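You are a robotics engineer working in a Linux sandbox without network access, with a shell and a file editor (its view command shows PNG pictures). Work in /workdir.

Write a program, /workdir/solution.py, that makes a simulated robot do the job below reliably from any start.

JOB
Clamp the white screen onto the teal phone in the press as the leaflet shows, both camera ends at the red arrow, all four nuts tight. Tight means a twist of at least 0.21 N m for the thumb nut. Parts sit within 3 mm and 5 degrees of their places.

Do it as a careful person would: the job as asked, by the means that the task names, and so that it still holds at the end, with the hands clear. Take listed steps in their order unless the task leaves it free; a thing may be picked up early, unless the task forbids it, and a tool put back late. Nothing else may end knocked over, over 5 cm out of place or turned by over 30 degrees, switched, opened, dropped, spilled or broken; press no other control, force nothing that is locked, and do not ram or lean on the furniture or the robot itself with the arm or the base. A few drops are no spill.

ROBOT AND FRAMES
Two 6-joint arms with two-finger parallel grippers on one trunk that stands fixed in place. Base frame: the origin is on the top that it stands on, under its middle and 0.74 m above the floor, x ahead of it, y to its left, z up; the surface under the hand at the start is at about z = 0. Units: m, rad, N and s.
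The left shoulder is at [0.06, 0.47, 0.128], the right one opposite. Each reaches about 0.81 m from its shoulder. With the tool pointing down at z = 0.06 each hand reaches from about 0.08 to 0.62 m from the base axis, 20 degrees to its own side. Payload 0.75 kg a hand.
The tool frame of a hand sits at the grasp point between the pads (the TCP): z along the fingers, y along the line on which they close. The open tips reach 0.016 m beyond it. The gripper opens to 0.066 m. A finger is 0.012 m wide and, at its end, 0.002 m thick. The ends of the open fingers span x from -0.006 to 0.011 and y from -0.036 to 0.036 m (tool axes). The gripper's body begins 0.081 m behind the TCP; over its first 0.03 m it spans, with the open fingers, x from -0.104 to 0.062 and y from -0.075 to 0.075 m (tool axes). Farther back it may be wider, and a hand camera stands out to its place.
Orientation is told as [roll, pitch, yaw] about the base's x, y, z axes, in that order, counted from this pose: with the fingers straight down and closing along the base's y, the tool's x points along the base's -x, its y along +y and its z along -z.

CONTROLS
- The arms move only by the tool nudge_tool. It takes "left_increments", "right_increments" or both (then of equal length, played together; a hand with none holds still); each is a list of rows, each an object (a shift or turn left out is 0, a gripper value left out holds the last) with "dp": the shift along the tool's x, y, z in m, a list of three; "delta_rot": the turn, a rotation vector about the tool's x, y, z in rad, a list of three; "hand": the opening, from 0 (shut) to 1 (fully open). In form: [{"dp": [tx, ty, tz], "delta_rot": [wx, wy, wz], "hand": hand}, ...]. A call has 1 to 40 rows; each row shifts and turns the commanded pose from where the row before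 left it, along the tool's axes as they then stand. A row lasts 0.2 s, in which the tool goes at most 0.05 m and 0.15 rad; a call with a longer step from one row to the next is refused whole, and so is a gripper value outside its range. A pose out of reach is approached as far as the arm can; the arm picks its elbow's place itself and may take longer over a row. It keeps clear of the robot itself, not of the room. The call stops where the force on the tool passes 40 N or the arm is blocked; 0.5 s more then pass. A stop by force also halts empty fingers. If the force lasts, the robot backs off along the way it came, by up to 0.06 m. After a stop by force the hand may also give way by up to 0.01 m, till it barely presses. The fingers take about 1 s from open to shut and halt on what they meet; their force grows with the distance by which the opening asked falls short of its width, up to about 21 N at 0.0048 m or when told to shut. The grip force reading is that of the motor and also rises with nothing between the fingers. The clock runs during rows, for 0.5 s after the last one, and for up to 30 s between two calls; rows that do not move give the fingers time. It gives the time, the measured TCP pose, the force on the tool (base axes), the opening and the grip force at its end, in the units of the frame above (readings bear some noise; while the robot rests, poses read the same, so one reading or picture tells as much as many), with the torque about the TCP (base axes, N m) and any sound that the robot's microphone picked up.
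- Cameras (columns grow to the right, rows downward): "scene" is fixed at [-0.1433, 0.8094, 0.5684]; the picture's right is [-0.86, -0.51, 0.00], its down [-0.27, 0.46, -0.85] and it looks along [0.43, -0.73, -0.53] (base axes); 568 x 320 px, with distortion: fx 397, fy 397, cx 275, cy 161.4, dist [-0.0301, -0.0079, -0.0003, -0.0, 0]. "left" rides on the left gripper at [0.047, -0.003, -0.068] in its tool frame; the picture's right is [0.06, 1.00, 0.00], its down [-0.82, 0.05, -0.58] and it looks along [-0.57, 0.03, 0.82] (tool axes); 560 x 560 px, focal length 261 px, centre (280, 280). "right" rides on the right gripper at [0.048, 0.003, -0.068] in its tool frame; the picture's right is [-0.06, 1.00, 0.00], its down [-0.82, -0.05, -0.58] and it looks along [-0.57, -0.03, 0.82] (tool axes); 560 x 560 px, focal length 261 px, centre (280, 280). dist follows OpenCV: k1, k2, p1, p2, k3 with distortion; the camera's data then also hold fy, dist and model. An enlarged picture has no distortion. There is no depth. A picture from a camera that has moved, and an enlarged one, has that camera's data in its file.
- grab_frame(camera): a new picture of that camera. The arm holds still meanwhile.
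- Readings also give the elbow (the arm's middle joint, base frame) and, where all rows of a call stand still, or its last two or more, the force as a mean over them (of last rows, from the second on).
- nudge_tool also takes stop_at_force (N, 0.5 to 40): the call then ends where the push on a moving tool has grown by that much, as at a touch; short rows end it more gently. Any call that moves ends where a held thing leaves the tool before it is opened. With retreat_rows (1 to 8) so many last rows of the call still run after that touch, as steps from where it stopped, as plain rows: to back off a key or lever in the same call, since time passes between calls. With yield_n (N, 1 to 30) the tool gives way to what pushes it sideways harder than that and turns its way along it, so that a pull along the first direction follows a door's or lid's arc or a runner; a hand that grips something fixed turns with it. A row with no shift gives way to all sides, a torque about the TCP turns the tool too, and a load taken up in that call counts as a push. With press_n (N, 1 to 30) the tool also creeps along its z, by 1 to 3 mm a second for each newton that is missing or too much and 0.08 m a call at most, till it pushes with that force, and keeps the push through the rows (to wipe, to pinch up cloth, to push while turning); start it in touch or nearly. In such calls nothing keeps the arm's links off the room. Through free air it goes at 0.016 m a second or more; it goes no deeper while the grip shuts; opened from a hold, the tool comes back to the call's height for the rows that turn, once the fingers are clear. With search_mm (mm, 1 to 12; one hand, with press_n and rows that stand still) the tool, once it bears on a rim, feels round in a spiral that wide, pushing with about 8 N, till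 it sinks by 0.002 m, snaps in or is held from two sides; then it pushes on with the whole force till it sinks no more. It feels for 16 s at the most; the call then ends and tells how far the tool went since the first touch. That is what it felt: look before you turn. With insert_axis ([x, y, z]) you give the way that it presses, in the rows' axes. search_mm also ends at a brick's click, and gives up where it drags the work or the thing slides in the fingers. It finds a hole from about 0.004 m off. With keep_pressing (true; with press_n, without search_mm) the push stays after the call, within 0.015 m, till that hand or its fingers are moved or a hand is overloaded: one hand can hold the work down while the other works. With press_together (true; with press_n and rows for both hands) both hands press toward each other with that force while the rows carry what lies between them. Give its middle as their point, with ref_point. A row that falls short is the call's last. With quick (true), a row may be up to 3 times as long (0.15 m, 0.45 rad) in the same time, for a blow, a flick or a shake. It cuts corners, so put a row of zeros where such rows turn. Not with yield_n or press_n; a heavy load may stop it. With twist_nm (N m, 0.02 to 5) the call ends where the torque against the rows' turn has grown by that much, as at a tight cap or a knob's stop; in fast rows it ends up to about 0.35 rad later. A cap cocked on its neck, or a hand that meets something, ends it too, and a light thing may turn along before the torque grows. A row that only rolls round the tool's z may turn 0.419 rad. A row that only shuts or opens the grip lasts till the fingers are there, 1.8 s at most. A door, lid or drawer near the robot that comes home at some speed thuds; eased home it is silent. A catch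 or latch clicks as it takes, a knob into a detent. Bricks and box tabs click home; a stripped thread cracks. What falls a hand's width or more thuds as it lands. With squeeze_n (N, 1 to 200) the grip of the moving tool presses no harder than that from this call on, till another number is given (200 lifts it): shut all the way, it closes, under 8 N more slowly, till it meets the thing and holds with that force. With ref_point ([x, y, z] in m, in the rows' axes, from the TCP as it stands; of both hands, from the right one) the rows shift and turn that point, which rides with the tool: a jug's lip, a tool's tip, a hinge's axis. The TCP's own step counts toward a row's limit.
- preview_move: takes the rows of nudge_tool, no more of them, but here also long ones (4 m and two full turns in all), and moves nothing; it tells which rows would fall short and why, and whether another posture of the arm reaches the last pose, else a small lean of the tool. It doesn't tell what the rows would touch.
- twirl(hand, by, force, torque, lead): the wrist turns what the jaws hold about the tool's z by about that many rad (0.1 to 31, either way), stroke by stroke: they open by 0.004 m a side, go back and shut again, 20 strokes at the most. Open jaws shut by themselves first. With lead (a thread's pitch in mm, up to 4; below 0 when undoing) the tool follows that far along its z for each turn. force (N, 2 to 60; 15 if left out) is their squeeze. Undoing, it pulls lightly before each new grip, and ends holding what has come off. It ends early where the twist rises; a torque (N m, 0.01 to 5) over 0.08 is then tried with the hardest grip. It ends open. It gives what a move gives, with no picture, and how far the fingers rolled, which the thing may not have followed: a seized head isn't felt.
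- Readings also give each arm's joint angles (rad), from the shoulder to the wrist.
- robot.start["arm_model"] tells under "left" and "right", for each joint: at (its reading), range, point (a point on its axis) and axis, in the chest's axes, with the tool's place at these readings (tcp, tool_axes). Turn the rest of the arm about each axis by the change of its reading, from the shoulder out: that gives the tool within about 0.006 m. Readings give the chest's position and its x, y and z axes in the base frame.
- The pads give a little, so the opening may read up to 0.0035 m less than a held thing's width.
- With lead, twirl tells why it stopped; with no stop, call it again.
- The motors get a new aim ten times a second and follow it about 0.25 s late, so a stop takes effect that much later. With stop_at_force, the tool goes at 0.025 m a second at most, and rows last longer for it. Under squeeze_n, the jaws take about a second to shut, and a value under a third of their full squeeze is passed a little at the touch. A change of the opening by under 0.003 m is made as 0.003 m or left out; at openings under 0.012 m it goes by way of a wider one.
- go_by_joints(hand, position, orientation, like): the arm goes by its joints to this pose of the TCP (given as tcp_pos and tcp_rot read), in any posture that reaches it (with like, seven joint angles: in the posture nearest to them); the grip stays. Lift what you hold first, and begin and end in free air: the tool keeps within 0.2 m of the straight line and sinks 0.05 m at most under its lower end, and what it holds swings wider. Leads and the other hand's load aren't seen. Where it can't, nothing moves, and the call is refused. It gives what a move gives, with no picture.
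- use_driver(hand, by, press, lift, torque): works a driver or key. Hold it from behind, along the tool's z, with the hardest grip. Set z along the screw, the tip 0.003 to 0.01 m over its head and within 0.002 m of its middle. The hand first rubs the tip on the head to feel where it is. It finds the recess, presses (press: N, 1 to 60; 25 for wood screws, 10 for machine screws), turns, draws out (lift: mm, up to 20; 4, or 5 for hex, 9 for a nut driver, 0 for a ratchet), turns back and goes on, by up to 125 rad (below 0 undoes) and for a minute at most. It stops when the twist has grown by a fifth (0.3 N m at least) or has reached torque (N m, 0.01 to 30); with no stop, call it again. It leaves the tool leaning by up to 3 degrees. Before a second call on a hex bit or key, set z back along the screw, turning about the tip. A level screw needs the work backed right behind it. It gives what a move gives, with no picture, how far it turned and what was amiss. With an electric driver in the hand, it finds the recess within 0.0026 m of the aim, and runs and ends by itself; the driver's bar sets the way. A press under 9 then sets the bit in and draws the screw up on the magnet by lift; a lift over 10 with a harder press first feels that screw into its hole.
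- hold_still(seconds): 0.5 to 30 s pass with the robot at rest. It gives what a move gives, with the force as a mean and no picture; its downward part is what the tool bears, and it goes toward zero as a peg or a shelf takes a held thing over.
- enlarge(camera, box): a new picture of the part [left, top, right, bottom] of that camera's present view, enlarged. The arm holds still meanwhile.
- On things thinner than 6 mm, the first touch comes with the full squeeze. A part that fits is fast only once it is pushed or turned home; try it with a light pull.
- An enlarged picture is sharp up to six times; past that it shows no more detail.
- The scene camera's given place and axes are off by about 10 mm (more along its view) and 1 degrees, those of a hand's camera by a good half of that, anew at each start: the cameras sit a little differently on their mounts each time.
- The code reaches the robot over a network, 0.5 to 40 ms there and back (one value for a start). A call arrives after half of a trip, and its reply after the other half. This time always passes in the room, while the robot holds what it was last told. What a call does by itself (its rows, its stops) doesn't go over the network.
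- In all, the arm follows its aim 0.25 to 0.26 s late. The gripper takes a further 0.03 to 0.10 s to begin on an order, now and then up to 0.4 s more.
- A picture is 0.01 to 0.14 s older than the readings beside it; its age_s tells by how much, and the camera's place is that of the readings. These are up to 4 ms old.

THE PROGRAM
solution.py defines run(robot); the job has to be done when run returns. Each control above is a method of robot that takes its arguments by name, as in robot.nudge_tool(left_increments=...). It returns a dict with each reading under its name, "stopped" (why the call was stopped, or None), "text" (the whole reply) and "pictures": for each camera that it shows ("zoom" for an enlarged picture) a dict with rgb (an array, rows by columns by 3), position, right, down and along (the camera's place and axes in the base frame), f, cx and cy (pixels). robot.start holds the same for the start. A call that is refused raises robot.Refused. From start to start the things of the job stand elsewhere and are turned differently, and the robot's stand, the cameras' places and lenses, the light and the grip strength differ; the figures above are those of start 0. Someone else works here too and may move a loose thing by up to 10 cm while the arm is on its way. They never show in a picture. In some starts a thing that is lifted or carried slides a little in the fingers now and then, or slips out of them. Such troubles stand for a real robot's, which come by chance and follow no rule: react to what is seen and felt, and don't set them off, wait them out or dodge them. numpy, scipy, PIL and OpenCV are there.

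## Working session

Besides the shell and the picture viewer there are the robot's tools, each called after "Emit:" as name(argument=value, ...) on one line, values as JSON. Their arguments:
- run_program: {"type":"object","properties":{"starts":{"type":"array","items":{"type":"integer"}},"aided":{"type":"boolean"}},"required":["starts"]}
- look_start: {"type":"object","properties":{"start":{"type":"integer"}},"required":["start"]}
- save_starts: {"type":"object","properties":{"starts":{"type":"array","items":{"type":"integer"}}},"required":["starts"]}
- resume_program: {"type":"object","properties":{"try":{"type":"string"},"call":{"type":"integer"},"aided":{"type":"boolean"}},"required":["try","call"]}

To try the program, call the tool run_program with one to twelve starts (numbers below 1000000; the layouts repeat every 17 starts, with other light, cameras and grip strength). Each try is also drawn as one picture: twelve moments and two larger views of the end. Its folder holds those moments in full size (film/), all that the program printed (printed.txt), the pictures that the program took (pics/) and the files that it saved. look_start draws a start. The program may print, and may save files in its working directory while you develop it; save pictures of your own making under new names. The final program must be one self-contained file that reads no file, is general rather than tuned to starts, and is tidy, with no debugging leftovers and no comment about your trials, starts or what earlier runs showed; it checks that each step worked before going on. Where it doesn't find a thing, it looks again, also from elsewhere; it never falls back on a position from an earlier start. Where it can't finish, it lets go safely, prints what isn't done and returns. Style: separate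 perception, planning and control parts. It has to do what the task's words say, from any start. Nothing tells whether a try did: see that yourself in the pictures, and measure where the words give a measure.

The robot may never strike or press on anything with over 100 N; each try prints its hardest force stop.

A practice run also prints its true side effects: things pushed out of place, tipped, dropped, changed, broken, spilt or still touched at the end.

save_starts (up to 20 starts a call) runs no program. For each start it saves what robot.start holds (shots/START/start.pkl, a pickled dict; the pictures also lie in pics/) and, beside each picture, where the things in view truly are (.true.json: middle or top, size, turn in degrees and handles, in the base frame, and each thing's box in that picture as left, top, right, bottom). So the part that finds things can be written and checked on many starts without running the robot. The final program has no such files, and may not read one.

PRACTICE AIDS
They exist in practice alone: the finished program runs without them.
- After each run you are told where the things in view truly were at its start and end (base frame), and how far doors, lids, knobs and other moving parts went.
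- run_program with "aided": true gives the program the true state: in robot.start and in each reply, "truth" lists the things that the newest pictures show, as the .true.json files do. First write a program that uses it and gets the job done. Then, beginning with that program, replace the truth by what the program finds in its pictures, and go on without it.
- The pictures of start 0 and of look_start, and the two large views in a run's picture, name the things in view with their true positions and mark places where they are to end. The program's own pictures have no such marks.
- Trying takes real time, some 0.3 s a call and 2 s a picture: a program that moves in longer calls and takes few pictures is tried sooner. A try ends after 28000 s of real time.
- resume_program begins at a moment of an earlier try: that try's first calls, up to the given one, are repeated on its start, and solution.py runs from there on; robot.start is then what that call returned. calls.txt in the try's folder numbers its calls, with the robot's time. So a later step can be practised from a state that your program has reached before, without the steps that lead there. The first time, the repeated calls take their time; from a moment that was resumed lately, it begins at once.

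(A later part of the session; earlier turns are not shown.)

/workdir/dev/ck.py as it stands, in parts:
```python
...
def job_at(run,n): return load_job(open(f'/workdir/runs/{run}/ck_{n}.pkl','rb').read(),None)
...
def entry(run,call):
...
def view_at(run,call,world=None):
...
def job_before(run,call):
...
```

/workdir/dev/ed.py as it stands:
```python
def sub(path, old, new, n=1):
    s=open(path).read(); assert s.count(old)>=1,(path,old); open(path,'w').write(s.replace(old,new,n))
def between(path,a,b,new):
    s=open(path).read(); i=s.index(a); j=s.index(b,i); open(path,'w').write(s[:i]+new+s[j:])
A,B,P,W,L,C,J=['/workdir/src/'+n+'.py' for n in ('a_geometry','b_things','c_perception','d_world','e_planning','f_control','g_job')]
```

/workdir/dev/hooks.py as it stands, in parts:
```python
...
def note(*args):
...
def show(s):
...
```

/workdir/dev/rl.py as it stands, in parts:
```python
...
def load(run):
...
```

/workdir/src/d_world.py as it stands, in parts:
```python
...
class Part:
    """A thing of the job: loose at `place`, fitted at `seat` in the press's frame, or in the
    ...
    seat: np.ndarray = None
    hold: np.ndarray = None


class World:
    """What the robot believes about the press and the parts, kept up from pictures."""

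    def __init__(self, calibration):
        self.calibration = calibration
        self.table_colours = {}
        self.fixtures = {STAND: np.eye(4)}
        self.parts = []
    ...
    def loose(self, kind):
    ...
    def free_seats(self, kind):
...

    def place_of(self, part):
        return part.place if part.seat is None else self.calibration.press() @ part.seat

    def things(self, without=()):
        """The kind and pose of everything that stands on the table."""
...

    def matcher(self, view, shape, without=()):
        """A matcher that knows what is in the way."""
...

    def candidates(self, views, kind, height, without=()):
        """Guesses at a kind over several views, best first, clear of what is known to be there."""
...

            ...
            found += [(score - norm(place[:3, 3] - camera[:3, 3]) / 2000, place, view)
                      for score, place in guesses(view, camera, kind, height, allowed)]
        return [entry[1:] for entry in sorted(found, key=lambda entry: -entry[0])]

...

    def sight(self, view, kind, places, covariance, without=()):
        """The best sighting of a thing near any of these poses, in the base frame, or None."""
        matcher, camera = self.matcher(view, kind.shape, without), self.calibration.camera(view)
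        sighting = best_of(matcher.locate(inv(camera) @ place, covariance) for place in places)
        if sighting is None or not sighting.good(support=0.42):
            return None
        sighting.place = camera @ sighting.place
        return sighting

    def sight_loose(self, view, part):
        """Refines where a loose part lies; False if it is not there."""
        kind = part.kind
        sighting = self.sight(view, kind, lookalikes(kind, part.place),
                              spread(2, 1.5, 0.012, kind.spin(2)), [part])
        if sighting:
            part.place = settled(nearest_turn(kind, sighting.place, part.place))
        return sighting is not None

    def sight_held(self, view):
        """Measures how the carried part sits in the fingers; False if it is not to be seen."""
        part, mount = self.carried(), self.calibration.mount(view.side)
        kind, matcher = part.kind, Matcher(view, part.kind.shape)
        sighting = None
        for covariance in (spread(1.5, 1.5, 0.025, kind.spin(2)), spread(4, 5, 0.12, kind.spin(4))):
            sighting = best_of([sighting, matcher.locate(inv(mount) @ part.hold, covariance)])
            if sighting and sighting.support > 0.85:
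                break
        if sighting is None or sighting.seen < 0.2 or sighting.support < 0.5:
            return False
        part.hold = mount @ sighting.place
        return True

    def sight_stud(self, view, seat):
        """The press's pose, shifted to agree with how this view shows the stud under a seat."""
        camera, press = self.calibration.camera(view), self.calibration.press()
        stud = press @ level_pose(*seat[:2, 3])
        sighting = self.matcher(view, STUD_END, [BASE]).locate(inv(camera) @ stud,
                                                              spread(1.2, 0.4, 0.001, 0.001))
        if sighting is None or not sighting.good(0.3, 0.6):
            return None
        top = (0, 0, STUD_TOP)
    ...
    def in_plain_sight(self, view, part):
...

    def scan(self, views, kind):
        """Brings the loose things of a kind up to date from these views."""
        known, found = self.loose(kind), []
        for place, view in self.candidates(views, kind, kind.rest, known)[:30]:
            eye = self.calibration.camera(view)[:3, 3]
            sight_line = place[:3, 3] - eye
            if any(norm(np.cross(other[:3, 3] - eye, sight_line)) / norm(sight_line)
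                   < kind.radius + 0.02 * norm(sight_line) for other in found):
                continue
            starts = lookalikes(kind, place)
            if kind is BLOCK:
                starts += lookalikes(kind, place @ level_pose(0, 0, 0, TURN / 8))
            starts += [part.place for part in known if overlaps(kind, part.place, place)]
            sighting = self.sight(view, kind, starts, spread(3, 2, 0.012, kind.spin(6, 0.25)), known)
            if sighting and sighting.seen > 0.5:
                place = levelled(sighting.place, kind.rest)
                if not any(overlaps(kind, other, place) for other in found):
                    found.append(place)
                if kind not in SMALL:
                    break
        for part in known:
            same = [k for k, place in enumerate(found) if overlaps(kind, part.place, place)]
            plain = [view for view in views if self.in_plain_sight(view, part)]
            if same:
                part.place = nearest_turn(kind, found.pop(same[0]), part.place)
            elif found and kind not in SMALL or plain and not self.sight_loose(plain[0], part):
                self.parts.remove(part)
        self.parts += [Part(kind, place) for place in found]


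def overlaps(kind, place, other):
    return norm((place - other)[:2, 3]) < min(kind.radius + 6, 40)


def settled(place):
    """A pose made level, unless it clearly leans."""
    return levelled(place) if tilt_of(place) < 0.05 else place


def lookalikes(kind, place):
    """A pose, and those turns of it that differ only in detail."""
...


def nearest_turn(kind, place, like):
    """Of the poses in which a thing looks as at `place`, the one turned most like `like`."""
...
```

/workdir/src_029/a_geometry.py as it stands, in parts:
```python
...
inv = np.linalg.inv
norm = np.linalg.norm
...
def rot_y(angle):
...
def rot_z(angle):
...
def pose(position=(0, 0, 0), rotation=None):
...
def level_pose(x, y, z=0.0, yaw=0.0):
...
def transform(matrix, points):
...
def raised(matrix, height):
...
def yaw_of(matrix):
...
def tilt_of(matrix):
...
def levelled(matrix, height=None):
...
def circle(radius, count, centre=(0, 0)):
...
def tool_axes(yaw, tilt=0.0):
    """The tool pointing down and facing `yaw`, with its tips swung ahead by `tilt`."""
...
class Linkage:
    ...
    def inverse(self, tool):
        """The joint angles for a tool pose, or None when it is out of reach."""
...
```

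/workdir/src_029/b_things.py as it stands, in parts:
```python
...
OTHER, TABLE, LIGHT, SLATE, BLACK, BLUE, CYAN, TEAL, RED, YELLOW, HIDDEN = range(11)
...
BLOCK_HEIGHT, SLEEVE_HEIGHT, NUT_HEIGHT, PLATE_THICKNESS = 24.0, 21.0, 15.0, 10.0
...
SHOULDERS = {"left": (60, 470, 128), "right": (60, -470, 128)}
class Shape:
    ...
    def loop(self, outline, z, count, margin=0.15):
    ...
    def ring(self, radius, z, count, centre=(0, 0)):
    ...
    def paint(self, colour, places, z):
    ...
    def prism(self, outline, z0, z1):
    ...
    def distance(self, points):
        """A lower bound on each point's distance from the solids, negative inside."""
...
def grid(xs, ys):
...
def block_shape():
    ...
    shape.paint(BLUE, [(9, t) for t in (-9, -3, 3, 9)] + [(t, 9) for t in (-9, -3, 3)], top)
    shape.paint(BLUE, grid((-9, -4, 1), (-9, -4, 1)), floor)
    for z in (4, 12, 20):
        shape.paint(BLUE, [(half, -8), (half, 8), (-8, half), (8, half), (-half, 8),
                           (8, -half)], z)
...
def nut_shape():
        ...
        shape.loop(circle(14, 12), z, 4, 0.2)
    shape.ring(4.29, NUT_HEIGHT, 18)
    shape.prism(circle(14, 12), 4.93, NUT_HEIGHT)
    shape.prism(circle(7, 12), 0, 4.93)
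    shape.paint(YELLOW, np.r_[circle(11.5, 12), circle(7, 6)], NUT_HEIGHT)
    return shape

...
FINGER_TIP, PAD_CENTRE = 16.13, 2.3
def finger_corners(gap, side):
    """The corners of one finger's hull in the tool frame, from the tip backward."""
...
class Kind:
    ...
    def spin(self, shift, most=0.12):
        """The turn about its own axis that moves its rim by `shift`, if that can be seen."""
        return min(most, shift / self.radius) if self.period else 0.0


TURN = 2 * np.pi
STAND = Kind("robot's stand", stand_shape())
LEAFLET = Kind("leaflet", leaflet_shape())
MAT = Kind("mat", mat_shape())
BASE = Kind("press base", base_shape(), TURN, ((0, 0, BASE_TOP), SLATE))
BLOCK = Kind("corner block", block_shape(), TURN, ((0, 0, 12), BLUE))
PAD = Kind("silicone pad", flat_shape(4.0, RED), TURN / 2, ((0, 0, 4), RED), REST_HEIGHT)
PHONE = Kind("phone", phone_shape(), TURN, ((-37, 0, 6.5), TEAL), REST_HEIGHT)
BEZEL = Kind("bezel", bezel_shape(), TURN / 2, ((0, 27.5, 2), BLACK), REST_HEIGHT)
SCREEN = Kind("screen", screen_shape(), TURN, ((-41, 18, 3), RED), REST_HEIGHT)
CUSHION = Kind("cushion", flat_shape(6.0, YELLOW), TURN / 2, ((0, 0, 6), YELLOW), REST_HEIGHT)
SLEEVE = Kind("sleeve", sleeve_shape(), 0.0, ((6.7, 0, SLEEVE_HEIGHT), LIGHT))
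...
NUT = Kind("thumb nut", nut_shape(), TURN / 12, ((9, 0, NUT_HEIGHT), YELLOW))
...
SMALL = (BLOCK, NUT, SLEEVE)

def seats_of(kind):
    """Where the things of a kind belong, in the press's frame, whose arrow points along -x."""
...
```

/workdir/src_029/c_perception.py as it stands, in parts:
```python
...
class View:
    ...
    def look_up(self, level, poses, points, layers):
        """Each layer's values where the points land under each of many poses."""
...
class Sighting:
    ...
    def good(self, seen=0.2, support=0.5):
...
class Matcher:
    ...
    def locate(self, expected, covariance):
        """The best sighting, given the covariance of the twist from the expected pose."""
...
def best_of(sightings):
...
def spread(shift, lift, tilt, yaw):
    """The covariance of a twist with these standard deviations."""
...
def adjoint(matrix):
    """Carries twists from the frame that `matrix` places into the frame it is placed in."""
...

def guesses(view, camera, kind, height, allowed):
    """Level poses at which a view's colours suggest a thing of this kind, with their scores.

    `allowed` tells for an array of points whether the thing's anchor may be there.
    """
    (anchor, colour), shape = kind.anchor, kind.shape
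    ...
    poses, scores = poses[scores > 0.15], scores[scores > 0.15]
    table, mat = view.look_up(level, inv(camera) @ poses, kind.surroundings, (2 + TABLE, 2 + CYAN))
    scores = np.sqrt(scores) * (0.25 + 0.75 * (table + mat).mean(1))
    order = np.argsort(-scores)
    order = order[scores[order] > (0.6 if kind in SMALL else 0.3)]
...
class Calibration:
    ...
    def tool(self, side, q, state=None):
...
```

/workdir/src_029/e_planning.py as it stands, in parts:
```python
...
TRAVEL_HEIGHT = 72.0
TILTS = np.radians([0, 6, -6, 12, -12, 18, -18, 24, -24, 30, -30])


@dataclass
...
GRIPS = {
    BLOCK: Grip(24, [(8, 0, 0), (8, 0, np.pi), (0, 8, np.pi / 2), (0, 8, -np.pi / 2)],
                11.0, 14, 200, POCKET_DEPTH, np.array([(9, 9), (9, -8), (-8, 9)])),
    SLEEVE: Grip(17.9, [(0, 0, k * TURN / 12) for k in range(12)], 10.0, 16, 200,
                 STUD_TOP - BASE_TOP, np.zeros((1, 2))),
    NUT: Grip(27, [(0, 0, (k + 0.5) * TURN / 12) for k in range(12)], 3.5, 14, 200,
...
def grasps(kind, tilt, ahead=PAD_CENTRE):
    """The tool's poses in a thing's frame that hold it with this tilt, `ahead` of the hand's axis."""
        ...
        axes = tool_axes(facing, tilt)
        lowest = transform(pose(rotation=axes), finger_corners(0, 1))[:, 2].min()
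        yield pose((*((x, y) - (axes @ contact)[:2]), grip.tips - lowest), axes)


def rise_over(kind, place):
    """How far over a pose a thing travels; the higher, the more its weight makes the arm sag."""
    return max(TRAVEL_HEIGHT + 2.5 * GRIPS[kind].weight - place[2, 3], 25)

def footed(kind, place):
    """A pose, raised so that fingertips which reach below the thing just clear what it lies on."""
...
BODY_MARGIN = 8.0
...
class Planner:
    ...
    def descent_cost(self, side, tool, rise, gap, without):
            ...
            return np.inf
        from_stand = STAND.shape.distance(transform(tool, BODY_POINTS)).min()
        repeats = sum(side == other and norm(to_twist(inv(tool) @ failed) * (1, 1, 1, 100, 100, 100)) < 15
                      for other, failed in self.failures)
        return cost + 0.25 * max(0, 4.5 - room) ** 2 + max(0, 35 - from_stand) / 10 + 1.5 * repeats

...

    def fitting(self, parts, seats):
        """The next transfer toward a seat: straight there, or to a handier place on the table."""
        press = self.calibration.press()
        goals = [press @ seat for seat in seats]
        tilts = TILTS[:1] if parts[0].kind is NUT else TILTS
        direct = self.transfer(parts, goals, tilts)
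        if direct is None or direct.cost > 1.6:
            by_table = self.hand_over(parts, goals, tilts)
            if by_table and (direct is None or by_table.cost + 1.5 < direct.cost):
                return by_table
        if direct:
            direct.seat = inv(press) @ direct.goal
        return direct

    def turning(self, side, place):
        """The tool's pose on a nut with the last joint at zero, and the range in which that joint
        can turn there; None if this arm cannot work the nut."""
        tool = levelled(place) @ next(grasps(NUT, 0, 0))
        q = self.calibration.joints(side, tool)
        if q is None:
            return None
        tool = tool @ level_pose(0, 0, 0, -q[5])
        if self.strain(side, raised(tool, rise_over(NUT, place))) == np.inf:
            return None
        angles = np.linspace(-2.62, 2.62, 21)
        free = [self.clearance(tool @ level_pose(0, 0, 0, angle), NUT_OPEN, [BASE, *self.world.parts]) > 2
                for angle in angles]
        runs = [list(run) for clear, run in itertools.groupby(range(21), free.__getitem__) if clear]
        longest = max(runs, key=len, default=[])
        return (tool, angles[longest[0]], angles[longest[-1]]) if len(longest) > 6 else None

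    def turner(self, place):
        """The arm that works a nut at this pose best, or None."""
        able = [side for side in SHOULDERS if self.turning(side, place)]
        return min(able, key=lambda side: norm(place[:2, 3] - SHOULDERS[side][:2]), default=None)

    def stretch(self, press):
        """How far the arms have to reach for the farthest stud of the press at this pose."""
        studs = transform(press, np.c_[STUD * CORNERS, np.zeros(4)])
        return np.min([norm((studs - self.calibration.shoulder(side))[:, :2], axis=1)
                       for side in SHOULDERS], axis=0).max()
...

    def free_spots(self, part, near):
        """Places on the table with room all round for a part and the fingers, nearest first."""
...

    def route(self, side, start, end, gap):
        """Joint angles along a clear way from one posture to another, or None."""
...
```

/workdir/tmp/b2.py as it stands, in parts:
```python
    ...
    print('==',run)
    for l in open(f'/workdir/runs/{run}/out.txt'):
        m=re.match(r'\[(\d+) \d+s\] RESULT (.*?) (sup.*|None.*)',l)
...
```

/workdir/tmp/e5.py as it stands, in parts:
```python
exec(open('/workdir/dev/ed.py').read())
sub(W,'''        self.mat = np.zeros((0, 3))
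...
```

```bash
cd /workdir && grep -h "ODD" runs/030_start1[05]/out.txt | grep -v "sank" | cut -c1-420 | head -12; cat src/a_geometry.py | sed -n 60,170p
```

```text
[298 510s] ODD nudge_tool None ["left hand out of reach, approached as far as the arm can: row 5 (row 5: the arm would meet the robot's body; short by 0.009 m and 0.0 rad)"]
[309 534s] ODD nudge_tool None ["left hand out of reach, approached as far as the arm can: row 4 (row 4: the arm would meet the robot's body; short by 0.005 m and 0.0 rad)"]
[534 785s] ODD nudge_tool stopped in row 10 (right hand): the held thing left the tool; the commanded pose is now the measured one []
[578 880s] ODD nudge_tool stopped in row 9 (left hand): the force on the tool passed its limit at 47 N (the readings are from after the stop); the commanded pose is now the measured one []
[666 1012s] ODD nudge_tool stopped in row 4 (right hand): the torque grew by the amount asked; the commanded pose is now the measured one []
[903 1310s] ODD nudge_tool stopped in row 11 (left hand): the torque grew by the amount asked; the commanded pose is now the measured one []
[924 1332s] ODD nudge_tool stopped in row 6 (left hand): the torque grew by the amount asked; the commanded pose is now the measured one []
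[945 1352s] ODD nudge_tool stopped in row 4 (left hand): the torque grew by the amount asked; the commanded pose is now the measured one []
[957 1365s] ODD nudge_tool stopped in row 5 (left hand): the torque grew by the amount asked; the commanded pose is now the measured one []
[973 1381s] ODD nudge_tool stopped in row 5 (left hand): the torque grew by the amount asked; the commanded pose is now the measured one []
[995 1403s] ODD nudge_tool stopped in row 6 (left hand): the torque grew by the amount asked; the commanded pose is now the measured one []
[1011 1420s] ODD nudge_tool stopped in row 8 (left hand): the torque grew by the amount asked; the commanded pose is now the measured one []


def shifted(matrix, offset):
    return pose(matrix[:3, 3] + offset, matrix[:3, :3])


def raised(matrix, height):
    return shifted(matrix, (0, 0, height))


def yaw_of(matrix):
    return np.arctan2(matrix[1, 0], matrix[0, 0])


def tilt_of(matrix):
    return np.arccos(np.clip(matrix[2, 2], -1, 1))


def levelled(matrix, height=None):
    x, y, z = matrix[:3, 3]
    return level_pose(x, y, z if height is None else height, yaw_of(matrix))


def unit(vector):
    return vector / max(norm(vector), 1e-9)


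def wrap(angle, period=2 * np.pi):
    return (angle + period / 2) % period - period / 2


def circle(radius, count, centre=(0, 0)):
    angles = np.arange(count) * 2 * np.pi / count
    return np.c_[np.cos(angles), np.sin(angles)] * radius + centre


def rectangle(x0, x1, y0, y1):
    return np.array([[x1, y1], [x0, y1], [x0, y0], [x1, y0]], float)


def rounded_rectangle(half_x, half_y, radius):
    return np.array([[sx * (half_x - radius) + radius * np.cos(a),
                      sy * (half_y - radius) + radius * np.sin(a)]
                     for k, (sx, sy) in enumerate(CORNERS)
                     for a in np.linspace(k, k + 1, 4) * np.pi / 2])


CORNERS = ((1, 1), (-1, 1), (-1, -1), (1, -1))
FINGERS_DOWN = np.diag([-1.0, 1.0, -1.0])


def tool_axes(yaw, tilt=0.0):
    """The tool pointing down and facing `yaw`, with its tips swung ahead by `tilt`."""
    return rot_z(yaw) @ rot_y(-tilt) @ FINGERS_DOWN


class Linkage:
    """The nominal kinematics of one arm, with the elbow up and the wrist unflipped."""

    UPPER_ARM, ELBOW_BEND, FOREARM, HAND = 305.85, 0.19595, 300.0, 199.7
    LOW = np.array([-3.054, -1.815, 0.035, -3.054, -1.83, -3.054])
    HIGH = np.array([3.054, 1.22, 3.1, 3.054, 2.199, 3.054])

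    def __init__(self, shoulder):
        self.shoulder = np.asarray(shoulder, float)

    def points(self, q):
        """The elbow, the wrist centre and the tool's pose."""
        waist = rot_z(q[0])
        forearm = waist @ rot_y(q[1] + q[2])
        tool = forearm @ rot_z(q[3]) @ rot_y(q[4]) @ rot_z(q[5])
        elbow = self.shoulder + self.UPPER_ARM * (waist @ rot_y(q[1] + self.ELBOW_BEND))[:, 2]
        wrist = elbow + self.FOREARM * forearm[:, 2]
        return elbow, wrist, pose(wrist + self.HAND * tool[:, 2], tool)

    def forward(self, q):
        return self.points(q)[2]

    def inverse(self, tool):
        """The joint angles for a tool pose, or None when it is out of reach."""
        wrist = tool[:3, 3] - self.HAND * tool[:3, 2] - self.shoulder
        a, b = self.UPPER_ARM, self.FOREARM
        cosine = (wrist @ wrist - a * a - b * b) / (2 * a * b)
        if abs(cosine) > 1:
            return None
        bend = np.arccos(cosine)
        waist = np.arctan2(wrist[1], wrist[0])
        lean = (np.arctan2(np.hypot(*wrist[:2]), wrist[2])
                - np.arctan2(b * np.sin(bend), a + b * np.cos(bend)))
        rest = (rot_z(waist) @ rot_y(lean + bend)).T @ tool[:3, :3]
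        return np.array([waist, lean - self.ELBOW_BEND, bend + self.ELBOW_BEND,
                         np.arctan2(rest[1, 2], rest[0, 2]), tilt_of(rest),
                         np.arctan2(rest[2, 1], -rest[2, 0])])

    def gravity_torques(self, q, weights=(8, 8, 9, 0)):
        """What the weights of upper arm, forearm, hand and load put on joints 2 to 5, in N m."""
        elbow, wrist, tool = self.points(q)
        centres = np.array([0.3 * self.shoulder + 0.7 * elbow, 0.45 * elbow + 0.55 * wrist,
                            wrist + 90 * tool[:3, 2], tool[:3, 3]])
        weights = np.outer(weights, [0, 0, -0.001])
        forearm = rot_z(q[0]) @ rot_y(q[1] + q[2])
        joints = ((self.shoulder, forearm[:, 1], 0), (elbow, forearm[:, 1], 1),
                  (wrist, forearm[:, 2], 2), (wrist, (forearm @ rot_z(q[3]))[:, 1], 2))
        return np.array([np.cross(centres[k:] - point, weights[k:]).sum(0) @ axis
                         for point, axis, k in joints])
```

```bash
cd /workdir && cat > tmp/t1.py <<'E'
exec(open('/workdir/dev/ck.py').read())
run='030_start10'
job=job_at(run,538);w=job.world;pl=job.planner
print([(p.kind.name,p.place[:3,3].round(0),round(np.degrees(yaw_of(p.place)))) for p in w.parts if p.seat is None])
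print({k.name:(v[:3,3].round(0),round(np.degrees(yaw_of(v)))) for k,v in w.fixtures.items()})
press=job.calibration.press();goal=press@w.free_seats(SLEEVE)[0];print(goal[:3,3])
parts=w.loose(SLEEVE)
for side in SHOULDERS:
  for name,place,wo,gap in (('take',parts[0].place,[parts[0]],34),('goal',goal,[parts[0]],24)):
    print(side,name,[round(min(pl.descent_cost(side,place@g,rise_over(SLEEVE,place),gap,wo) for g in grasps(SLEEVE,t)),2) for t in TILTS])
for near in ((200, 0), (200, -70), (200, 70), (300, -260), (300, 260)):
    sp=pl.free_spots(parts[0],near)[0]
    f=pl.transfer(parts,[level_pose(*sp,0,0)])
    before=parts[0].place;parts[0].place=level_pose(*sp,0,0)
    s=pl.transfer(parts,[goal]);parts[0].place=before
    print(near,sp,f and (f.side,f.cost),s and (s.side,s.cost))
E
python tmp/t1.py
```

```text
[('pressure plate', array([ 440., -250.,    0.]), 0), ('thumb nut', array([  97., -246.,    0.]), 10), ('thumb nut', array([379., -99.,   0.]), -2), ('thumb nut', array([  90., -130.,    0.]), 0), ('thumb nut', array([ 303., -145.,    0.]), -2), ('sleeve', array([ 405., -376.,    0.]), 0), ('sleeve', array([511., -24.,   0.]), 0)]
{"robot's stand": (array([0., 0., 0.]), 0), 'leaflet': (array([508.,  51.,   0.]), 0), 'mat': (array([295., 396.,   0.]), 83)}
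[434.77 131.69  17.5 ]
left take [inf, inf, inf, inf, inf, inf, inf, inf, inf, inf, inf]
left goal [np.float64(0.04), np.float64(0.04), np.float64(0.05), np.float64(0.05), np.float64(0.09), np.float64(0.06), np.float64(0.09), np.float64(0.07), np.float64(0.08), np.float64(0.09), np.float64(0.07)]
right take [np.float64(0.0), np.float64(0.0), np.float64(0.0), np.float64(0.0), np.float64(0.0), np.float64(0.01), np.float64(0.0), np.float64(0.02), np.float64(0.0), np.float64(0.11), np.float64(0.0)]
right goal [inf, inf, inf, inf, inf, inf, inf, inf, inf, inf, inf]
(200, 0) [200.   0.] ('right', np.float64(0.004738961171934751)) ('left', np.float64(0.03822849502058138))
(200, -70) [200. -60.] ('right', np.float64(0.0040621928646281625)) ('left', np.float64(0.26646883097949875))
(200, 70) [200.  60.] ('right', np.float64(0.1707449953236631)) ('left', np.float64(0.03830448411414695))
(300, -260) [ 300. -260.] ('right', np.float64(0.004154738417289582)) None
(300, 260) [300. 200.] None ('left', np.float64(0.03689843075881353))
```

```bash
cd /workdir && cat > tmp/t1.py <<'E'
exec(open('/workdir/dev/ck.py').read())
run='030_start10'
job=job_at(run,294);w=job.world;pl=job.planner
for c in (295,298,302,305,306,308,309,313,318,319,320,321,322):
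    n,kw,r=entry(run,c)
    if n!='nudge_tool': continue
    q=LK['left'].inverse(rdt(r,'left'));T=job.calibration.tool('left',q)
    d=STAND.shape.distance(transform(T,BODY_POINTS))
    print(c,T[:3,3].round(0),T[:3,2].round(2),T[:3,0].round(2),q.round(2),d.min().round(1),BODY_POINTS[d.argmin()], 'reach' in r['text'])
E
python tmp/t1.py; grep -c "robot's body" runs/0[23]*/out.txt | grep -v ":0"
```

```text
295 [224. 481.  84.] [-0.02 -0.23 -0.97] [ 0.13  0.96 -0.23] [ 0.34 -0.46  2.53 -0.29  1.21  2.05] 25.2 [-35. -75. -81.] False
298 [223. 482.  52.] [-0.03 -0.21 -0.98] [ 0.13  0.97 -0.22] [ 0.32 -0.38  2.6  -0.28  1.06  2.07] 24.7 [-35. -75. -81.] True
302 [225. 486.  85.] [-0.03 -0.21 -0.98] [-0.12 -0.97  0.21] [ 0.33 -0.45  2.52 -0.26  1.21 -1.11] 28.0 [ 35.  75. -81.] False
305 [225. 489.  46.] [-0.02 -0.2  -0.98] [-0.14 -0.97  0.2 ] [ 0.35 -0.35  2.6  -0.27  1.03 -1.04] 26.9 [ 11.67  75.   -81.  ] False
306 [225. 489.  45.] [-0.02 -0.2  -0.98] [-0.14 -0.97  0.2 ] [ 0.35 -0.35  2.6  -0.27  1.03 -1.04] 26.7 [ 11.67  75.   -81.  ] False
308 [225. 489.  45.] [-0.02 -0.2  -0.98] [-0.14 -0.97  0.2 ] [ 0.35 -0.35  2.6  -0.27  1.03 -1.04] 26.5 [ 11.67  75.   -81.  ] False
309 [227. 489.  34.] [-0.01 -0.2  -0.98] [-0.13 -0.97  0.2 ] [ 0.35 -0.32  2.62 -0.29  0.96 -1.02] 19.0 [ 35.  75. -81.] True
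313 [225. 490.  82.] [-0.05 -0.4  -0.91] [-0.13 -0.9   0.41] [ 0.53 -0.34  2.49 -0.4   1.3  -0.84] 35.6 [ 35.  75. -81.] False
319 [225. 490.  44.] [-0.06 -0.41 -0.91] [-0.13 -0.9   0.41] [ 0.53 -0.23  2.56 -0.43  1.14 -0.77] 28.5 [ 11.67  75.   -81.  ] False
320 [227. 490.  23.] [-0.05 -0.41 -0.91] [-0.11 -0.9   0.41] [ 0.53 -0.15  2.58 -0.46  1.04 -0.74] 22.1 [ 35.  75. -81.] False
321 [227. 490.  22.] [-0.05 -0.41 -0.91] [-0.11 -0.9   0.41] [ 0.53 -0.15  2.58 -0.46  1.04 -0.74] 22.2 [ 35.  75. -81.] False
322 [227. 490.  22.] [-0.05 -0.41 -0.91] [-0.11 -0.9   0.41] [ 0.53 -0.15  2.58 -0.46  1.04 -0.74] 22.1 [ 35.  75. -81.] False
runs/030_start10/out.txt:2
```

```bash
cd /workdir && cat > tmp/st1.py <<'E'
exec(open('/workdir/dev/ck.py').read())
import sys
for run in sys.argv[1:]:
    for line in open(f'runs/{run}/out.txt'):
        m=re.match(r'\[(\d+) \d+s\] take (.*) at \[(.*?)\]',line)
        if not m: continue
        c=int(m[1]);at=np.array(m[3].split(),float)
        job=job_before(run,c);w=job.world
        ps=[p for p in w.parts if p.kind.name==m[2] and p.seat is None]
        p=min(ps,key=lambda p:norm(p.place[:3,3]-at),default=None)
        if p is None or norm((p.place[:3,3]-at)[:2])>12: print(run,c,m[2],'moved');continue
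        v=view_at(run,c,w)
        s=w.sight(v,p.kind,lookalikes(p.kind,level_pose(*at,yaw_of(p.place))),spread(2,1.5,0.012,p.kind.spin(2)),[p])
        print(run,c,m[2].replace(' ','_'),show(s),s and 'z %.1f tilt %.3f f %.0f'%(s.place[2,3]-p.kind.rest,tilt_of(s.place),v.focal),flush=True)
E
(python tmp/st1.py 029_start1 029_start2 029_start6 029_start7 029_start8 > tmp/s1a.txt &  python tmp/st1.py 030_start10 030_start11 030_start13 030_start14 030_start15 030_start16 > tmp/s1b.txt; wait); cat tmp/s1[ab].txt | awk '$4=="sup"{k=$3; n[k]++; S[k]=S[k]" "$5; Z[k]=Z[k]" "$11} END{for(k in n) print k,n[k],"\n",S[k],"\n",Z[k]}' | python -c "
import sys
L=sys.stdin.read().split('\n')
for i in range(0,len(L)-2,3):
    s=sorted(map(float,L[i+1].split()));z=sorted(map(float,L[i+2].split()));print(L[i],'sup',s[:6],s[len(s)//2],'z',z[:3],z[-3:])
"; grep -v sup tmp/s1[ab].txt
```

```text
pressure_plate 10  sup [0.8, 0.86, 0.88, 0.9, 0.9, 0.9] 0.9 z [-0.9, -0.8, -0.7] [0.1, 0.5, 1.0]
screen 10  sup [0.97, 0.99, 1.0, 1.0, 1.0, 1.0] 1.0 z [-1.7, -1.2, -1.0] [-0.4, -0.3, 1.9]
bezel 10  sup [0.84, 0.84, 0.85, 0.88, 0.89, 0.9] 0.9 z [-1.5, -1.2, -1.1] [-0.8, -0.7, 1.6]
phone 10  sup [0.82, 0.83, 0.88, 0.88, 0.91, 0.94] 0.94 z [-2.5, -1.9, -1.9] [-0.9, -0.5, 2.1]
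corner_block 41  sup [0.87, 0.91, 0.91, 0.92, 0.92, 0.93] 0.97 z [-1.4, -0.9, -0.8] [1.3, 1.3, 2.0]
thumb_nut 50  sup [0.93, 0.95, 0.97, 0.98, 0.98, 0.98] 1.0 z [-1.0, -0.8, -0.7] [0.8, 0.9, 0.9]
silicone_pad 10  sup [0.82, 0.87, 0.88, 0.89, 0.9, 0.92] 0.92 z [-0.6, -0.4, -0.1] [0.5, 0.5, 3.7]
sleeve 39  sup [0.88, 0.88, 0.9, 0.9, 0.9, 0.9] 0.94 z [-0.6, -0.4, -0.3] [1.1, 1.1, 1.1]
cushion 10  sup [0.88, 0.89, 0.89, 0.9, 0.93, 0.93] 0.93 z [-0.5, -0.3, -0.2] [0.4, 0.4, 1.6]
tmp/s1a.txt:029_start1 323 bezel moved
tmp/s1a.txt:029_start2 109 corner block moved
tmp/s1a.txt:029_start8 189 corner block moved
tmp/s1b.txt:030_start10 233 corner block moved
tmp/s1b.txt:030_start11 1016 thumb nut moved
tmp/s1b.txt:030_start13 196 corner block moved
tmp/s1b.txt:030_start13 423 sleeve moved
tmp/s1b.txt:030_start14 201 corner block moved
tmp/s1b.txt:030_start15 199 corner block moved
```

```bash
cd /workdir && cat > tmp/verdict.py <<'E'
# verdict.py RUN...: last truth of all job parts relative to the press
exec(open('/workdir/dev/rl.py').read())
import sys
for run in sys.argv[1:]:
    log=load(run);best=None
    for i,(n,kw,r) in enumerate(log):
        T=r.get('truth')
        if T and any('base' in t['name'] for t in T) and any('screen' in t['name'] and 'white' in t['name'] for t in T): best=(i,T)
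    i,T=best;b=[t for t in T if 'base' in t['name']][0];P=level_pose(*np.array(b['centre'][:2])*1e3,0,np.radians(b['yaw']))
    out=[]
    for t in T:
        c=transform(inv(P),np.array(t['centre'])*1e3)
        if abs(c[0])<105 and abs(c[1])<65 and 'base' not in t['name']:
            out.append('%s(%.0f,%.0f,%.0f|%d,%d)'%(t['name'].split()[-1][:5],*c,(t['yaw']-b['yaw']+180)%360-180,t['tilt']))
    print(run,i,'of',len(log),' '.join(out))
E
python tmp/verdict.py 029_start1 029_start2 029_start6 029_start8 030_start11 030_start13 030_start14 030_start16
```

```text
029_start1 1220 of 1221 pad(-0,0,20|-180,0) body(-0,0,25|0,0) bezel(0,1,29|-180,0) scree(-0,0,31|0,0) cushi(-0,0,36|-180,0) block(58,-25,24|-90,0) sleev(-87,-46,29|-68,0) block(58,26,24|0,0) block(-59,26,24|90,0) sleev(-86,46,29|6,0) block(-59,-25,24|-180,0) sleev(86,-46,29|146,0) plate(-1,0,59|-180,0) nut(-86,-46,57|-168,0) nut(86,46,57|173,0)
029_start2 1272 of 1273 pad(1,-1,20|0,0) body(1,0,25|0,0) bezel(1,0,29|0,0) scree(1,-1,31|0,0) cushi(0,-1,36|0,0) block(-58,25,24|90,0) sleev(-86,46,29|-63,0) block(-58,-26,24|-180,0) sleev(-86,-46,29|94,0) block(59,25,24|0,0) sleev(87,45,29|-53,0) block(59,-26,24|-90,0) sleev(87,-46,29|84,0) plate(-1,0,59|0,0) nut(-86,-47,57|69,0)
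029_start6 1157 of 1158 pad(0,0,20|0,0) body(0,0,25|0,0) bezel(0,0,29|0,0) scree(-1,-0,31|0,0) cushi(-1,-0,36|0,0) block(58,-25,24|-90,0) sleev(-86,-47,29|85,0) block(-59,-26,24|-180,0) sleev(86,-46,29|-49,0) block(-59,25,24|90,0) sleev(85,45,29|67,0) block(58,26,24|0,0) sleev(-86,46,29|133,0) plate(-1,-0,59|0,0) nut(-86,-47,57|175,0)
029_start8 1267 of 1268 pad(-0,0,20|0,0) body(0,-1,25|0,0) bezel(0,-1,29|0,0) scree(-0,0,31|0,0) cushi(-0,0,36|-1,0) block(58,-26,24|-90,0) sleev(-85,46,29|171,0) block(-59,-25,24|179,0) sleev(87,46,29|-113,0) block(59,25,24|0,0) sleev(-86,-46,29|74,0) block(-58,26,24|90,0) sleev(86,-47,29|-145,0) plate(-1,1,59|-1,0) nut(-85,47,57|172,0)
030_start11 1276 of 1277 pad(0,-1,20|-180,0) body(0,-1,25|0,0) bezel(0,0,29|-180,0) scree(0,0,31|0,0) cushi(0,0,36|-179,0) block(-59,-26,24|-180,0) sleev(85,46,29|55,0) block(59,25,24|0,0) sleev(-86,-47,29|-139,0) block(-58,25,24|90,0) sleev(86,-47,29|-98,0) block(58,-25,24|-90,0) sleev(-86,45,29|-63,0) plate(1,0,59|-180,0) nut(85,46,57|87,0)
030_start13 1364 of 1365 pad(-0,-1,20|-180,0) body(-0,-1,25|0,0) bezel(-0,-1,29|-180,0) scree(0,0,31|0,0) cushi(1,-0,36|-180,0) block(59,25,24|0,0) sleev(86,-45,29|18,0) block(58,-26,24|-90,0) sleev(85,47,29|-18,0) block(-58,25,24|90,0) sleev(-85,-47,29|77,0) block(-58,-26,24|-180,0) sleev(-86,44,29|-123,0) plate(1,-1,59|-180,0) nut(86,46,57|-79,0)
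030_start14 1236 of 1237 pad(-0,-0,20|-180,0) body(0,1,25|0,0) bezel(-0,-0,29|-180,0) scree(-0,-0,31|0,0) cushi(1,1,36|-180,0) block(-58,26,24|90,0) sleev(-85,46,29|137,0) block(59,26,24|0,0) sleev(-85,-46,29|-24,0) block(60,-25,24|-90,0) sleev(86,-46,29|-177,0) block(-58,-25,24|-180,0) sleev(86,46,29|71,0) plate(-0,-0,59|-180,0) nut(86,-46,57|170,0)
030_start16 1258 of 1259 pad(0,1,20|-180,0) body(1,1,25|0,0) bezel(1,-0,29|-180,0) scree(1,1,31|1,0) cushi(0,1,36|-180,0) block(58,26,24|0,0) sleev(87,-44,29|23,0) block(-58,25,24|90,0) sleev(-87,45,29|9,0) block(59,-24,24|-90,0) sleev(-85,-47,29|169,0) block(-58,-25,24|-180,0) sleev(86,46,29|-140,0) plate(1,-0,59|-180,0) nut(-86,45,57|163,0)
```

```bash
cd /workdir && sed -n 1,60p src/a_geometry.py && cp -r src src_030 && python - <<'E'
exec(open('/workdir/dev/ed.py').read())
# ---- things
sub(B,"""    shape.paint(BLUE, grid((-9, -4, 1), (-9, -4, 1)), floor)
""","""    shape.paint(BLUE, grid((-9, -4, 1), (-9, -4, 1)), floor)
    shape.paint(BLUE, grid((-8, 0, 8), (-8, 0, 8)), 0)
""")
sub(B,"""    shape.ring(4.29, NUT_HEIGHT, 18)
    shape.prism(circle(14, 12), 4.93, NUT_HEIGHT)
    shape.prism(circle(7, 12), 0, 4.93)
    shape.paint(YELLOW, np.r_[circle(11.5, 12), circle(7, 6)], NUT_HEIGHT)
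""","""    shape.loop(circle(7, 12), 0, 2, 0.3)
    for z in (0, NUT_HEIGHT):
        shape.ring(4.29, z, 18)
    shape.prism(circle(14, 12), 4.93, NUT_HEIGHT)
    shape.prism(circle(7, 12), 0, 4.93)
    shape.paint(YELLOW, np.r_[circle(11.5, 12), circle(7, 6)], NUT_HEIGHT)
    shape.paint(YELLOW, circle(11.5, 12), 4.93)
""")
sub(B,'''        return min(most, shift / self.radius) if self.period else 0.0
''','''        return min(most, shift / self.radius) if self.period else 0.0

    def bottom(self, place):
        return transform(place, self.shape.corners)[:, 2].min()

    def set_at(self, point, rotation):
        """The pose with this rotation in which the thing stands on a point of a level surface."""
        place = pose(point - rotation @ self.middle, rotation)
        return raised(place, point[2] - self.bottom(place))

    def foot(self, place):
        """The point on which the thing stands at this pose."""
        return np.r_[transform(place, self.middle)[:2], self.bottom(place)]
''')
sub(B,'''def seats_of(kind):''','''def attitudes(kind):
    """The rotations in which a thing that has fallen may come to lie."""
    quarter = TURN / 4
    tippings = {BLOCK: [rot_y(quarter) @ rot_z(k * quarter) for k in range(4)] + [rot_y(2 * quarter)],
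                NUT: [rot_y(quarter), rot_y(2 * quarter)], SLEEVE: [rot_y(quarter)]}
    return [np.eye(3), *tippings.get(kind, ())]


def at_rest(kind, rotation):
    """The nearest rotation in which a thing rests on a level surface."""
    up = rotation[2]
    if kind is BLOCK or abs(up[2]) > 0.7:
        up = up * (abs(up) == abs(up).max())
    else:
        up = up * (1, 1, 0)
    return Rotation.align_vectors([(0, 0, 1)], [rotation @ up])[0].as_matrix() @ rotation


def seats_of(kind):''')
# ---- perception
sub(P,'''def guesses(view, camera, kind, height, allowed):
    """Level poses at which a view's colours suggest a thing of this kind, with their scores.

    `allowed` tells for an array of points whether the thing's anchor may be there.
    """''','''def guesses(view, camera, kind, height, allowed, grounds):
    """Level poses at which a view's colours suggest a thing of this kind, with their scores.

    `allowed` tells for an array of points whether the thing's anchor may be there, and `grounds`
    are the colours that it may lie on.
    """''')
sub(P,'''    table, mat = view.look_up(level, inv(camera) @ poses, kind.surroundings, (2 + TABLE, 2 + CYAN))
    scores = np.sqrt(scores) * (0.25 + 0.75 * (table + mat).mean(1))
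''','''    around = view.look_up(level, inv(camera) @ poses, kind.surroundings, np.add(grounds, 2))
    scores = np.sqrt(scores) * (0.25 + 0.75 * around.sum(0).mean(1))
''')
# ---- world
sub(W,'''    hold: np.ndarray = None

''','''    hold: np.ndarray = None

    def fallen(self):
        """Whether it leans, or lies on something else than such things do at first."""
        return tilt_of(self.place) > 0.05 or abs(self.place[2, 3] - self.kind.rest) > 4

    def tipped(self):
        return tilt_of(self.place) > TURN / 8

''')
sub(W,'''    def place_of(self, part):''','''    def missing(self, kind):
        return len(self.free_seats(kind)) > len(self.loose(kind))

    def place_of(self, part):''')
sub(W,'''    def matcher(self, view, shape, without=()):''','''    def room_at(self, points, without=()):
        """How far points are from the things on the table; negative inside one."""
        return np.min([kind.shape.distance(transform(inv(place), points))
                       for kind, place in self.things(without)], axis=0)

    def matcher(self, view, shape, without=()):''')
sub(W,"def candidates(self, views, kind, height, without=()):","def candidates(self, views, kind, height, without=(), grounds=(TABLE, CYAN)):")
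sub(W,"guesses(view, camera, kind, height, allowed)]","guesses(view, camera, kind, height, allowed, grounds)]")
between(W,"    def sight(self, view, kind, places","    def sight_held(",'''    def sight(self, view, kind, places, covariance, without=()):
        """The best sighting of a thing near any of these poses, in the base frame, or None.

        The covariance is along the base frame's axes.
        """
        matcher, camera = self.matcher(view, kind.shape, without), self.calibration.camera(view)
        turns = [adjoint(pose(rotation=place[:3, :3].T)) for place in places]
        sighting = best_of(matcher.locate(inv(camera) @ place, turn @ covariance @ turn.T)
                           for place, turn in zip(places, turns))
        if sighting is None or not sighting.good(support=0.42):
            return None
        sighting.place = camera @ sighting.place
        return sighting

    def sight_loose(self, view, part):
        """A sighting of a loose part about where and how it is believed to lie, or None."""
        kind = part.kind
        covariance = spread(2, 1.5, 0.1, 0.15) if part.tipped() else spread(2, 1.5, 0.012, kind.spin(2))
        return self.sight(view, kind, lookalikes(kind, part.place), covariance, [part])

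    def sight_fallen(self, view, part):
        """A sighting of a loose part near its place, however it lies there, or None."""
        kind, places = part.kind, lookalikes(part.kind, part.place)
        if kind not in SMALL:
            return self.sight(view, kind, places, spread(8, 8, 0.15, 0.1), [part])
        places = [kind.set_at(kind.foot(part.place), rot_z(yaw) @ attitude) for attitude in attitudes(kind)
                  for yaw in np.arange(0, TURN if abs(attitude[2, 2]) < 0.5 else kind.period or 0.1, TURN / 12)]
        return self.sight(view, kind, places, spread(3, 3, 0.1, 0.2), [part])

    def examine(self, view, part):
        """Measures in a close view where and how a loose part lies; False if it is not there."""
        kind, sighting = part.kind, self.sight_loose(view, part)
        if (sighting is None or sighting.support < (0.85 if kind in SMALL else 0.75)
                or abs((sighting.place - part.place)[2, 3]) > 3):
            note("DOUBT", kind.name, show(sighting))
            sighting = best_of([sighting, self.sight_fallen(view, part)])
            note("FOUND", show(sighting), sighting and (kind.foot(sighting.place), sighting.place[2, :3]))
        if sighting is None or sighting.support < 0.6:
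            return False
        part.place = settled(kind, nearest_turn(kind, sighting.place, part.place))
        return True

    def suspects(self, view, kind):
        """Poses at which a view suggests a fallen thing, on the table or on anything else."""
        grounds, places = [label for label in range(HIDDEN) if label != kind.anchor[1]], []
        for height in range(0, 57, 7 if kind in SMALL else 14):
            for place, _ in self.candidates([view], kind, height, (), grounds)[:3 if kind in SMALL else 1]:
                under, over = self.room_at(place[:3, 3] + np.outer((-4, 4), (0, 0, 1)))
                if kind not in SMALL or over > 0 and (under < 0 or height == 0):
                    places.append(place)
        return places

    def adopt(self, part):
        """Takes in a part that has been found; True if it lies in a seat."""
        self.parts.append(part)
        for seat in self.free_seats(part.kind):
            goal = self.calibration.press() @ seat
            offset = inv(goal) @ nearest_turn(part.kind, part.place, goal)
            if norm(offset[:2, 3]) < 2.8 and abs(yaw_of(offset)) < 0.08 and not part.tipped():
                part.seat = raised(seat, offset[2, 3]) if part.kind is NUT else seat
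        return part.seat is not None

''')
between(W,"    def scan(self, views, kind):","def lookalikes(",'''    def scan(self, views, kind):
        """Brings the loose things of a kind up to date from these views, but for fallen ones."""
        known, found = [part for part in self.loose(kind) if not part.fallen()], []
        fallen = [part.place for part in self.loose(kind) if part.fallen()]
        for place, view in self.candidates(views, kind, kind.rest, known)[:30]:
            eye = self.calibration.camera(view)[:3, 3]
            sight_line = place[:3, 3] - eye
            if any(norm(np.cross(other[:3, 3] - eye, sight_line)) / norm(sight_line)
                   < kind.radius + 0.02 * norm(sight_line) for other in found):
                continue
            starts = lookalikes(kind, place)
            if kind is BLOCK:
                starts += lookalikes(kind, place @ level_pose(0, 0, 0, TURN / 8))
            starts += [part.place for part in known if overlaps(kind, part.place, place)]
            sighting = self.sight(view, kind, starts, spread(3, 2, 0.012, kind.spin(6, 0.25)), known)
            if sighting and sighting.seen > 0.5:
                place = levelled(sighting.place, kind.rest)
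                if (not any(overlaps(kind, other, place) for other in found + fallen)
                        and self.room_at(transform(place, [kind.middle]), known) > 5):
                    found.append(place)
                if kind not in SMALL:
                    break
        for part in known:
            same = [k for k, place in enumerate(found) if overlaps(kind, part.place, place)]
            plain = [view for view in views if self.in_plain_sight(view, part)]
            if same:
                part.place = nearest_turn(kind, found.pop(same[0]), part.place)
            elif found and kind not in SMALL or plain and not self.sight_loose(plain[0], part):
                self.parts.remove(part)
        self.parts += [Part(kind, place) for place in found]


def overlaps(kind, place, other):
    return norm((kind.foot(place) - kind.foot(other))[:2]) < min(kind.radius + 6, 40)


def settled(kind, place):
    """A pose made to rest on a level surface, unless it clearly leans."""
    rotation = at_rest(kind, place[:3, :3])
    if norm(rotation[2] - place[2, :3]) > (0.05 if kind not in SMALL else 0.1):
        return place
    return pose(transform(place, kind.middle) - rotation @ kind.middle, rotation)


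''')
# ---- planning
sub(L,'''TILTS = np.radians([0, 6, -6, 12, -12, 18, -18, 24, -24, 30, -30])
''','''TILTS = np.radians([0, 6, -6, 12, -12, 18, -18, 24, -24, 30, -30])
STEEPEST_TILTS = np.radians([43, -37])
''')
sub(L,'''def rise_over(kind, place):''','''def tipped_grasps(part, tilt):
    """The tool's poses in a tipped part's frame that hold it deep, across its axis and level."""
    kind, place = part.kind, part.place
    lying = abs(place[2, 2]) < 0.7
    facings = ([np.arctan2(place[1, 2], place[0, 2]) + turn for turn in (0, np.pi)] if lying else
               [yaw_of(place) + facing for _, _, facing in GRIPS[kind].spots])
    heart = transform(place, (0, 0, NUT_HEIGHT - 5) if kind is NUT else kind.middle)
    for facing in facings:
        axes = tool_axes(facing, tilt)
        tool = pose(heart - axes @ (PAD_CENTRE, 0, FINGER_TIP - (8.5 if kind is BLOCK else 4)), axes)
        yield inv(place) @ raised(tool, max(0, kind.bottom(place) + 2 - tips_of(tool)))


def tips_of(tool):
    """The height of the lowest fingertip's corner."""
    return transform(tool, finger_corners(0, 1))[:, 2].min()


def rise_over(kind, place):''')
sub(L,'''        lowest = transform(pose(rotation=axes), finger_corners(0, 1))[:, 2].min()
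        yield pose((*((x, y) - (axes @ contact)[:2]), grip.tips - lowest), axes)
''','''        yield pose((*((x, y) - (axes @ contact)[:2]), grip.tips - tips_of(pose(rotation=axes))), axes)
''')
sub(L,"GRIPS[kind].weight - place[2, 3], 25)","GRIPS[kind].weight - kind.bottom(place), 25)")
sub(L,'''        from_stand = STAND.shape.distance(transform(tool, BODY_POINTS)).min()
''','''        body = transform(tool, BODY_POINTS)
        if body[:, 2].min() < BODY_MARGIN or tips_of(tool) < abs(tool[2, 1]) * gap / 2 - 2:
            return np.inf
        from_stand = STAND.shape.distance(body).min()
''')
sub(L,"max(0, 35 - from_stand) / 10","max(0, 35 - from_stand) ** 2 / 80")
between(L,"    def fitting(self, parts, seats):","    def turning(",'''    def fitting(self, parts, seats):
        """The next transfer toward a seat, or None; what has fallen may be in the way and goes first."""
        for part in parts:
            if part.fallen():
                plan = self.righting(part) if part.tipped() else self.seating([part], seats)
                if plan:
                    return plan
        parts = [part for part in parts if not part.fallen()]
        return self.seating(parts, seats) if parts else None

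    def seating(self, parts, seats):
        """A transfer straight to a seat, or to a handier place on the table; or None."""
        press = self.calibration.press()
        goals = [press @ seat for seat in seats]
        tilts = TILTS[:1] if parts[0].kind is NUT else TILTS
        direct = self.transfer(parts, goals, tilts)
        if direct is None or direct.cost > 1.6:
            by_table = next(filter(None, (self.hand_over(part, goals, tilts) for part in
                                          sorted(parts, key=lambda part: abs(part.place[1, 3])))), None)
            if by_table and (direct is None or by_table.cost + 1.5 < direct.cost):
                return by_table
        if direct:
            direct.seat = inv(press) @ direct.goal
        return direct

    def righting(self, part):
        """A transfer that turns a tipped part a quarter toward upright, by taking it with the hand
        tilted one way and setting it down tilted the other; or else one to where that can be done."""
        kind, grip, options = part.kind, GRIPS[part.kind], []
        for tilts in ([STEEPEST_TILTS, STEEPEST_TILTS[::-1]], [(tilt, tilt) for tilt in TILTS[:7]]):
            for side, (first, last) in itertools.product(SHOULDERS, tilts):
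                spots = [self.free_spots(part, (x, y * SHOULDERS[side][1]), 45)[:1]
                         for x, y in ((200, 0.1), (260, 0.4), (320, 0.7))]
                for grasp in tipped_grasps(part, first):
                    turned = tool_axes(0, last) @ grasp[:3, :3].T
                    take = self.descent_cost(side, part.place @ grasp, rise_over(kind, part.place),
                                             grip.width + grip.spare, [part])
                    if take == np.inf or first != last and turned[2, 2] < part.place[2, 2] + 0.6:
                        continue
                    for spot, k in itertools.product(np.vstack(spots), range(6)):
                        goal = kind.set_at(np.r_[spot, 0], rot_z(k * TURN / 6) @ turned)
                        cost = self.descent_cost(side, goal @ grasp, rise_over(kind, goal), grip.width + 7, [part])
                        options.append(Transfer(take + cost + abs(first), side, part, grasp, goal))
            best = min(options, key=lambda option: option.cost, default=None)
            if best and best.cost < 4:
                break
        return best if best and best.cost < np.inf else None

''')
between(L,"    def free_spots(","    def route(",'''    def free_spots(self, part, near, room=22):
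        """Places on the table with this much room all round a part, nearest first."""
        spots = grid(range(120, 500, 20), range(-420, 421, 20))
        spots = spots[np.argsort(norm(spots - near, axis=1))]
        points = np.c_[spots, np.ones(len(spots))]
        rooms = np.min([kind.shape.distance(transform(inv(raised(place, -kind.bottom(place))), points))
                        for kind, place in self.world.things([part])], axis=0)
        return spots[rooms > part.kind.radius + room]

    def resting_place(self, side, part, tool):
        """Where an arm can set down the part that it holds: where it lay before, or in a free place."""
        kind = part.kind
        rotation = at_rest(kind, (tool @ part.hold)[:3, :3])
        spots = self.free_spots(part, 0.7 * tool[:2, 3] + 0.3 * np.array(SHOULDERS[side][:2]))
        goals = [kind.set_at(np.r_[spot, 0], rotation) for spot in spots[:60:3]]
        if not part.fallen():
            goals.insert(0, levelled(part.place, kind.rest))
        for goal in goals:
            if self.descent_cost(side, footed(kind, goal) @ inv(part.hold), rise_over(kind, goal),
                                 GRIPS[kind].width + 7, ()) < 3:
                return goal
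        return None

    def hand_over(self, part, goals, tilts):
        """A transfer to a spot on the table from which an arm reaches a goal well."""
        yaws, best = np.arange(4) * TURN / 8 if part.kind not in (NUT, SLEEVE) else (0,), None
        for near in ((200, 0), (200, -70), (200, 70), (300, -260), (300, 260)):
            for spot, yaw in itertools.product(self.free_spots(part, near)[:1], yaws):
                first = self.transfer([part], [level_pose(*spot, 0, yaw)])
                if first is None or best and first.cost > best.cost:
                    continue
                before, part.place = part.place, first.goal
                second = self.transfer([part], goals, tilts)
                part.place = before
                if second and (best is None or first.cost + second.cost < best.cost):
                    first.cost += second.cost
                    best = first
            if best and best.cost < 0.6:
                break
        return best

''')
E
```

```text
"""Loads the screen press as its leaflet shows and tightens the four thumb nuts.

The file has five parts: geometry, the things of the job, perception, planning and control,
followed by the job itself. Lengths are in millimetres and angles in radians; a pose is a
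4 x 4 matrix, and a twist is a shift followed by a rotation vector.
"""
import itertools
from contextlib import suppress
from dataclasses import dataclass

import cv2
import numpy as np
from scipy.spatial import ConvexHull
from scipy.spatial.transform import Rotation

inv = np.linalg.inv
norm = np.linalg.norm


class Trouble(Exception):
    """A step did not work out."""


# ======================================================================================
# Geometry
# ======================================================================================

def rot_y(angle):
    c, s = np.cos(angle), np.sin(angle)
    return np.array([[c, 0, s], [0, 1, 0], [-s, 0, c]])


def rot_z(angle):
    c, s = np.cos(angle), np.sin(angle)
    return np.array([[c, -s, 0], [s, c, 0], [0, 0, 1]])


def pose(position=(0, 0, 0), rotation=None):
    result = np.eye(4)
    result[:3, 3] = position
    if rotation is not None:
        result[:3, :3] = rotation
    return result


def level_pose(x, y, z=0.0, yaw=0.0):
    return pose((x, y, z), rot_z(yaw))


def from_twist(twist):
    return pose(twist[:3], cv2.Rodrigues(np.asarray(twist[3:], float))[0])


def to_twist(matrix):
    return np.r_[matrix[:3, 3], Rotation.from_matrix(matrix[:3, :3]).as_rotvec()]


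def transform(matrix, points):
    return np.asarray(points) @ matrix[:3, :3].T + matrix[:3, 3]
```

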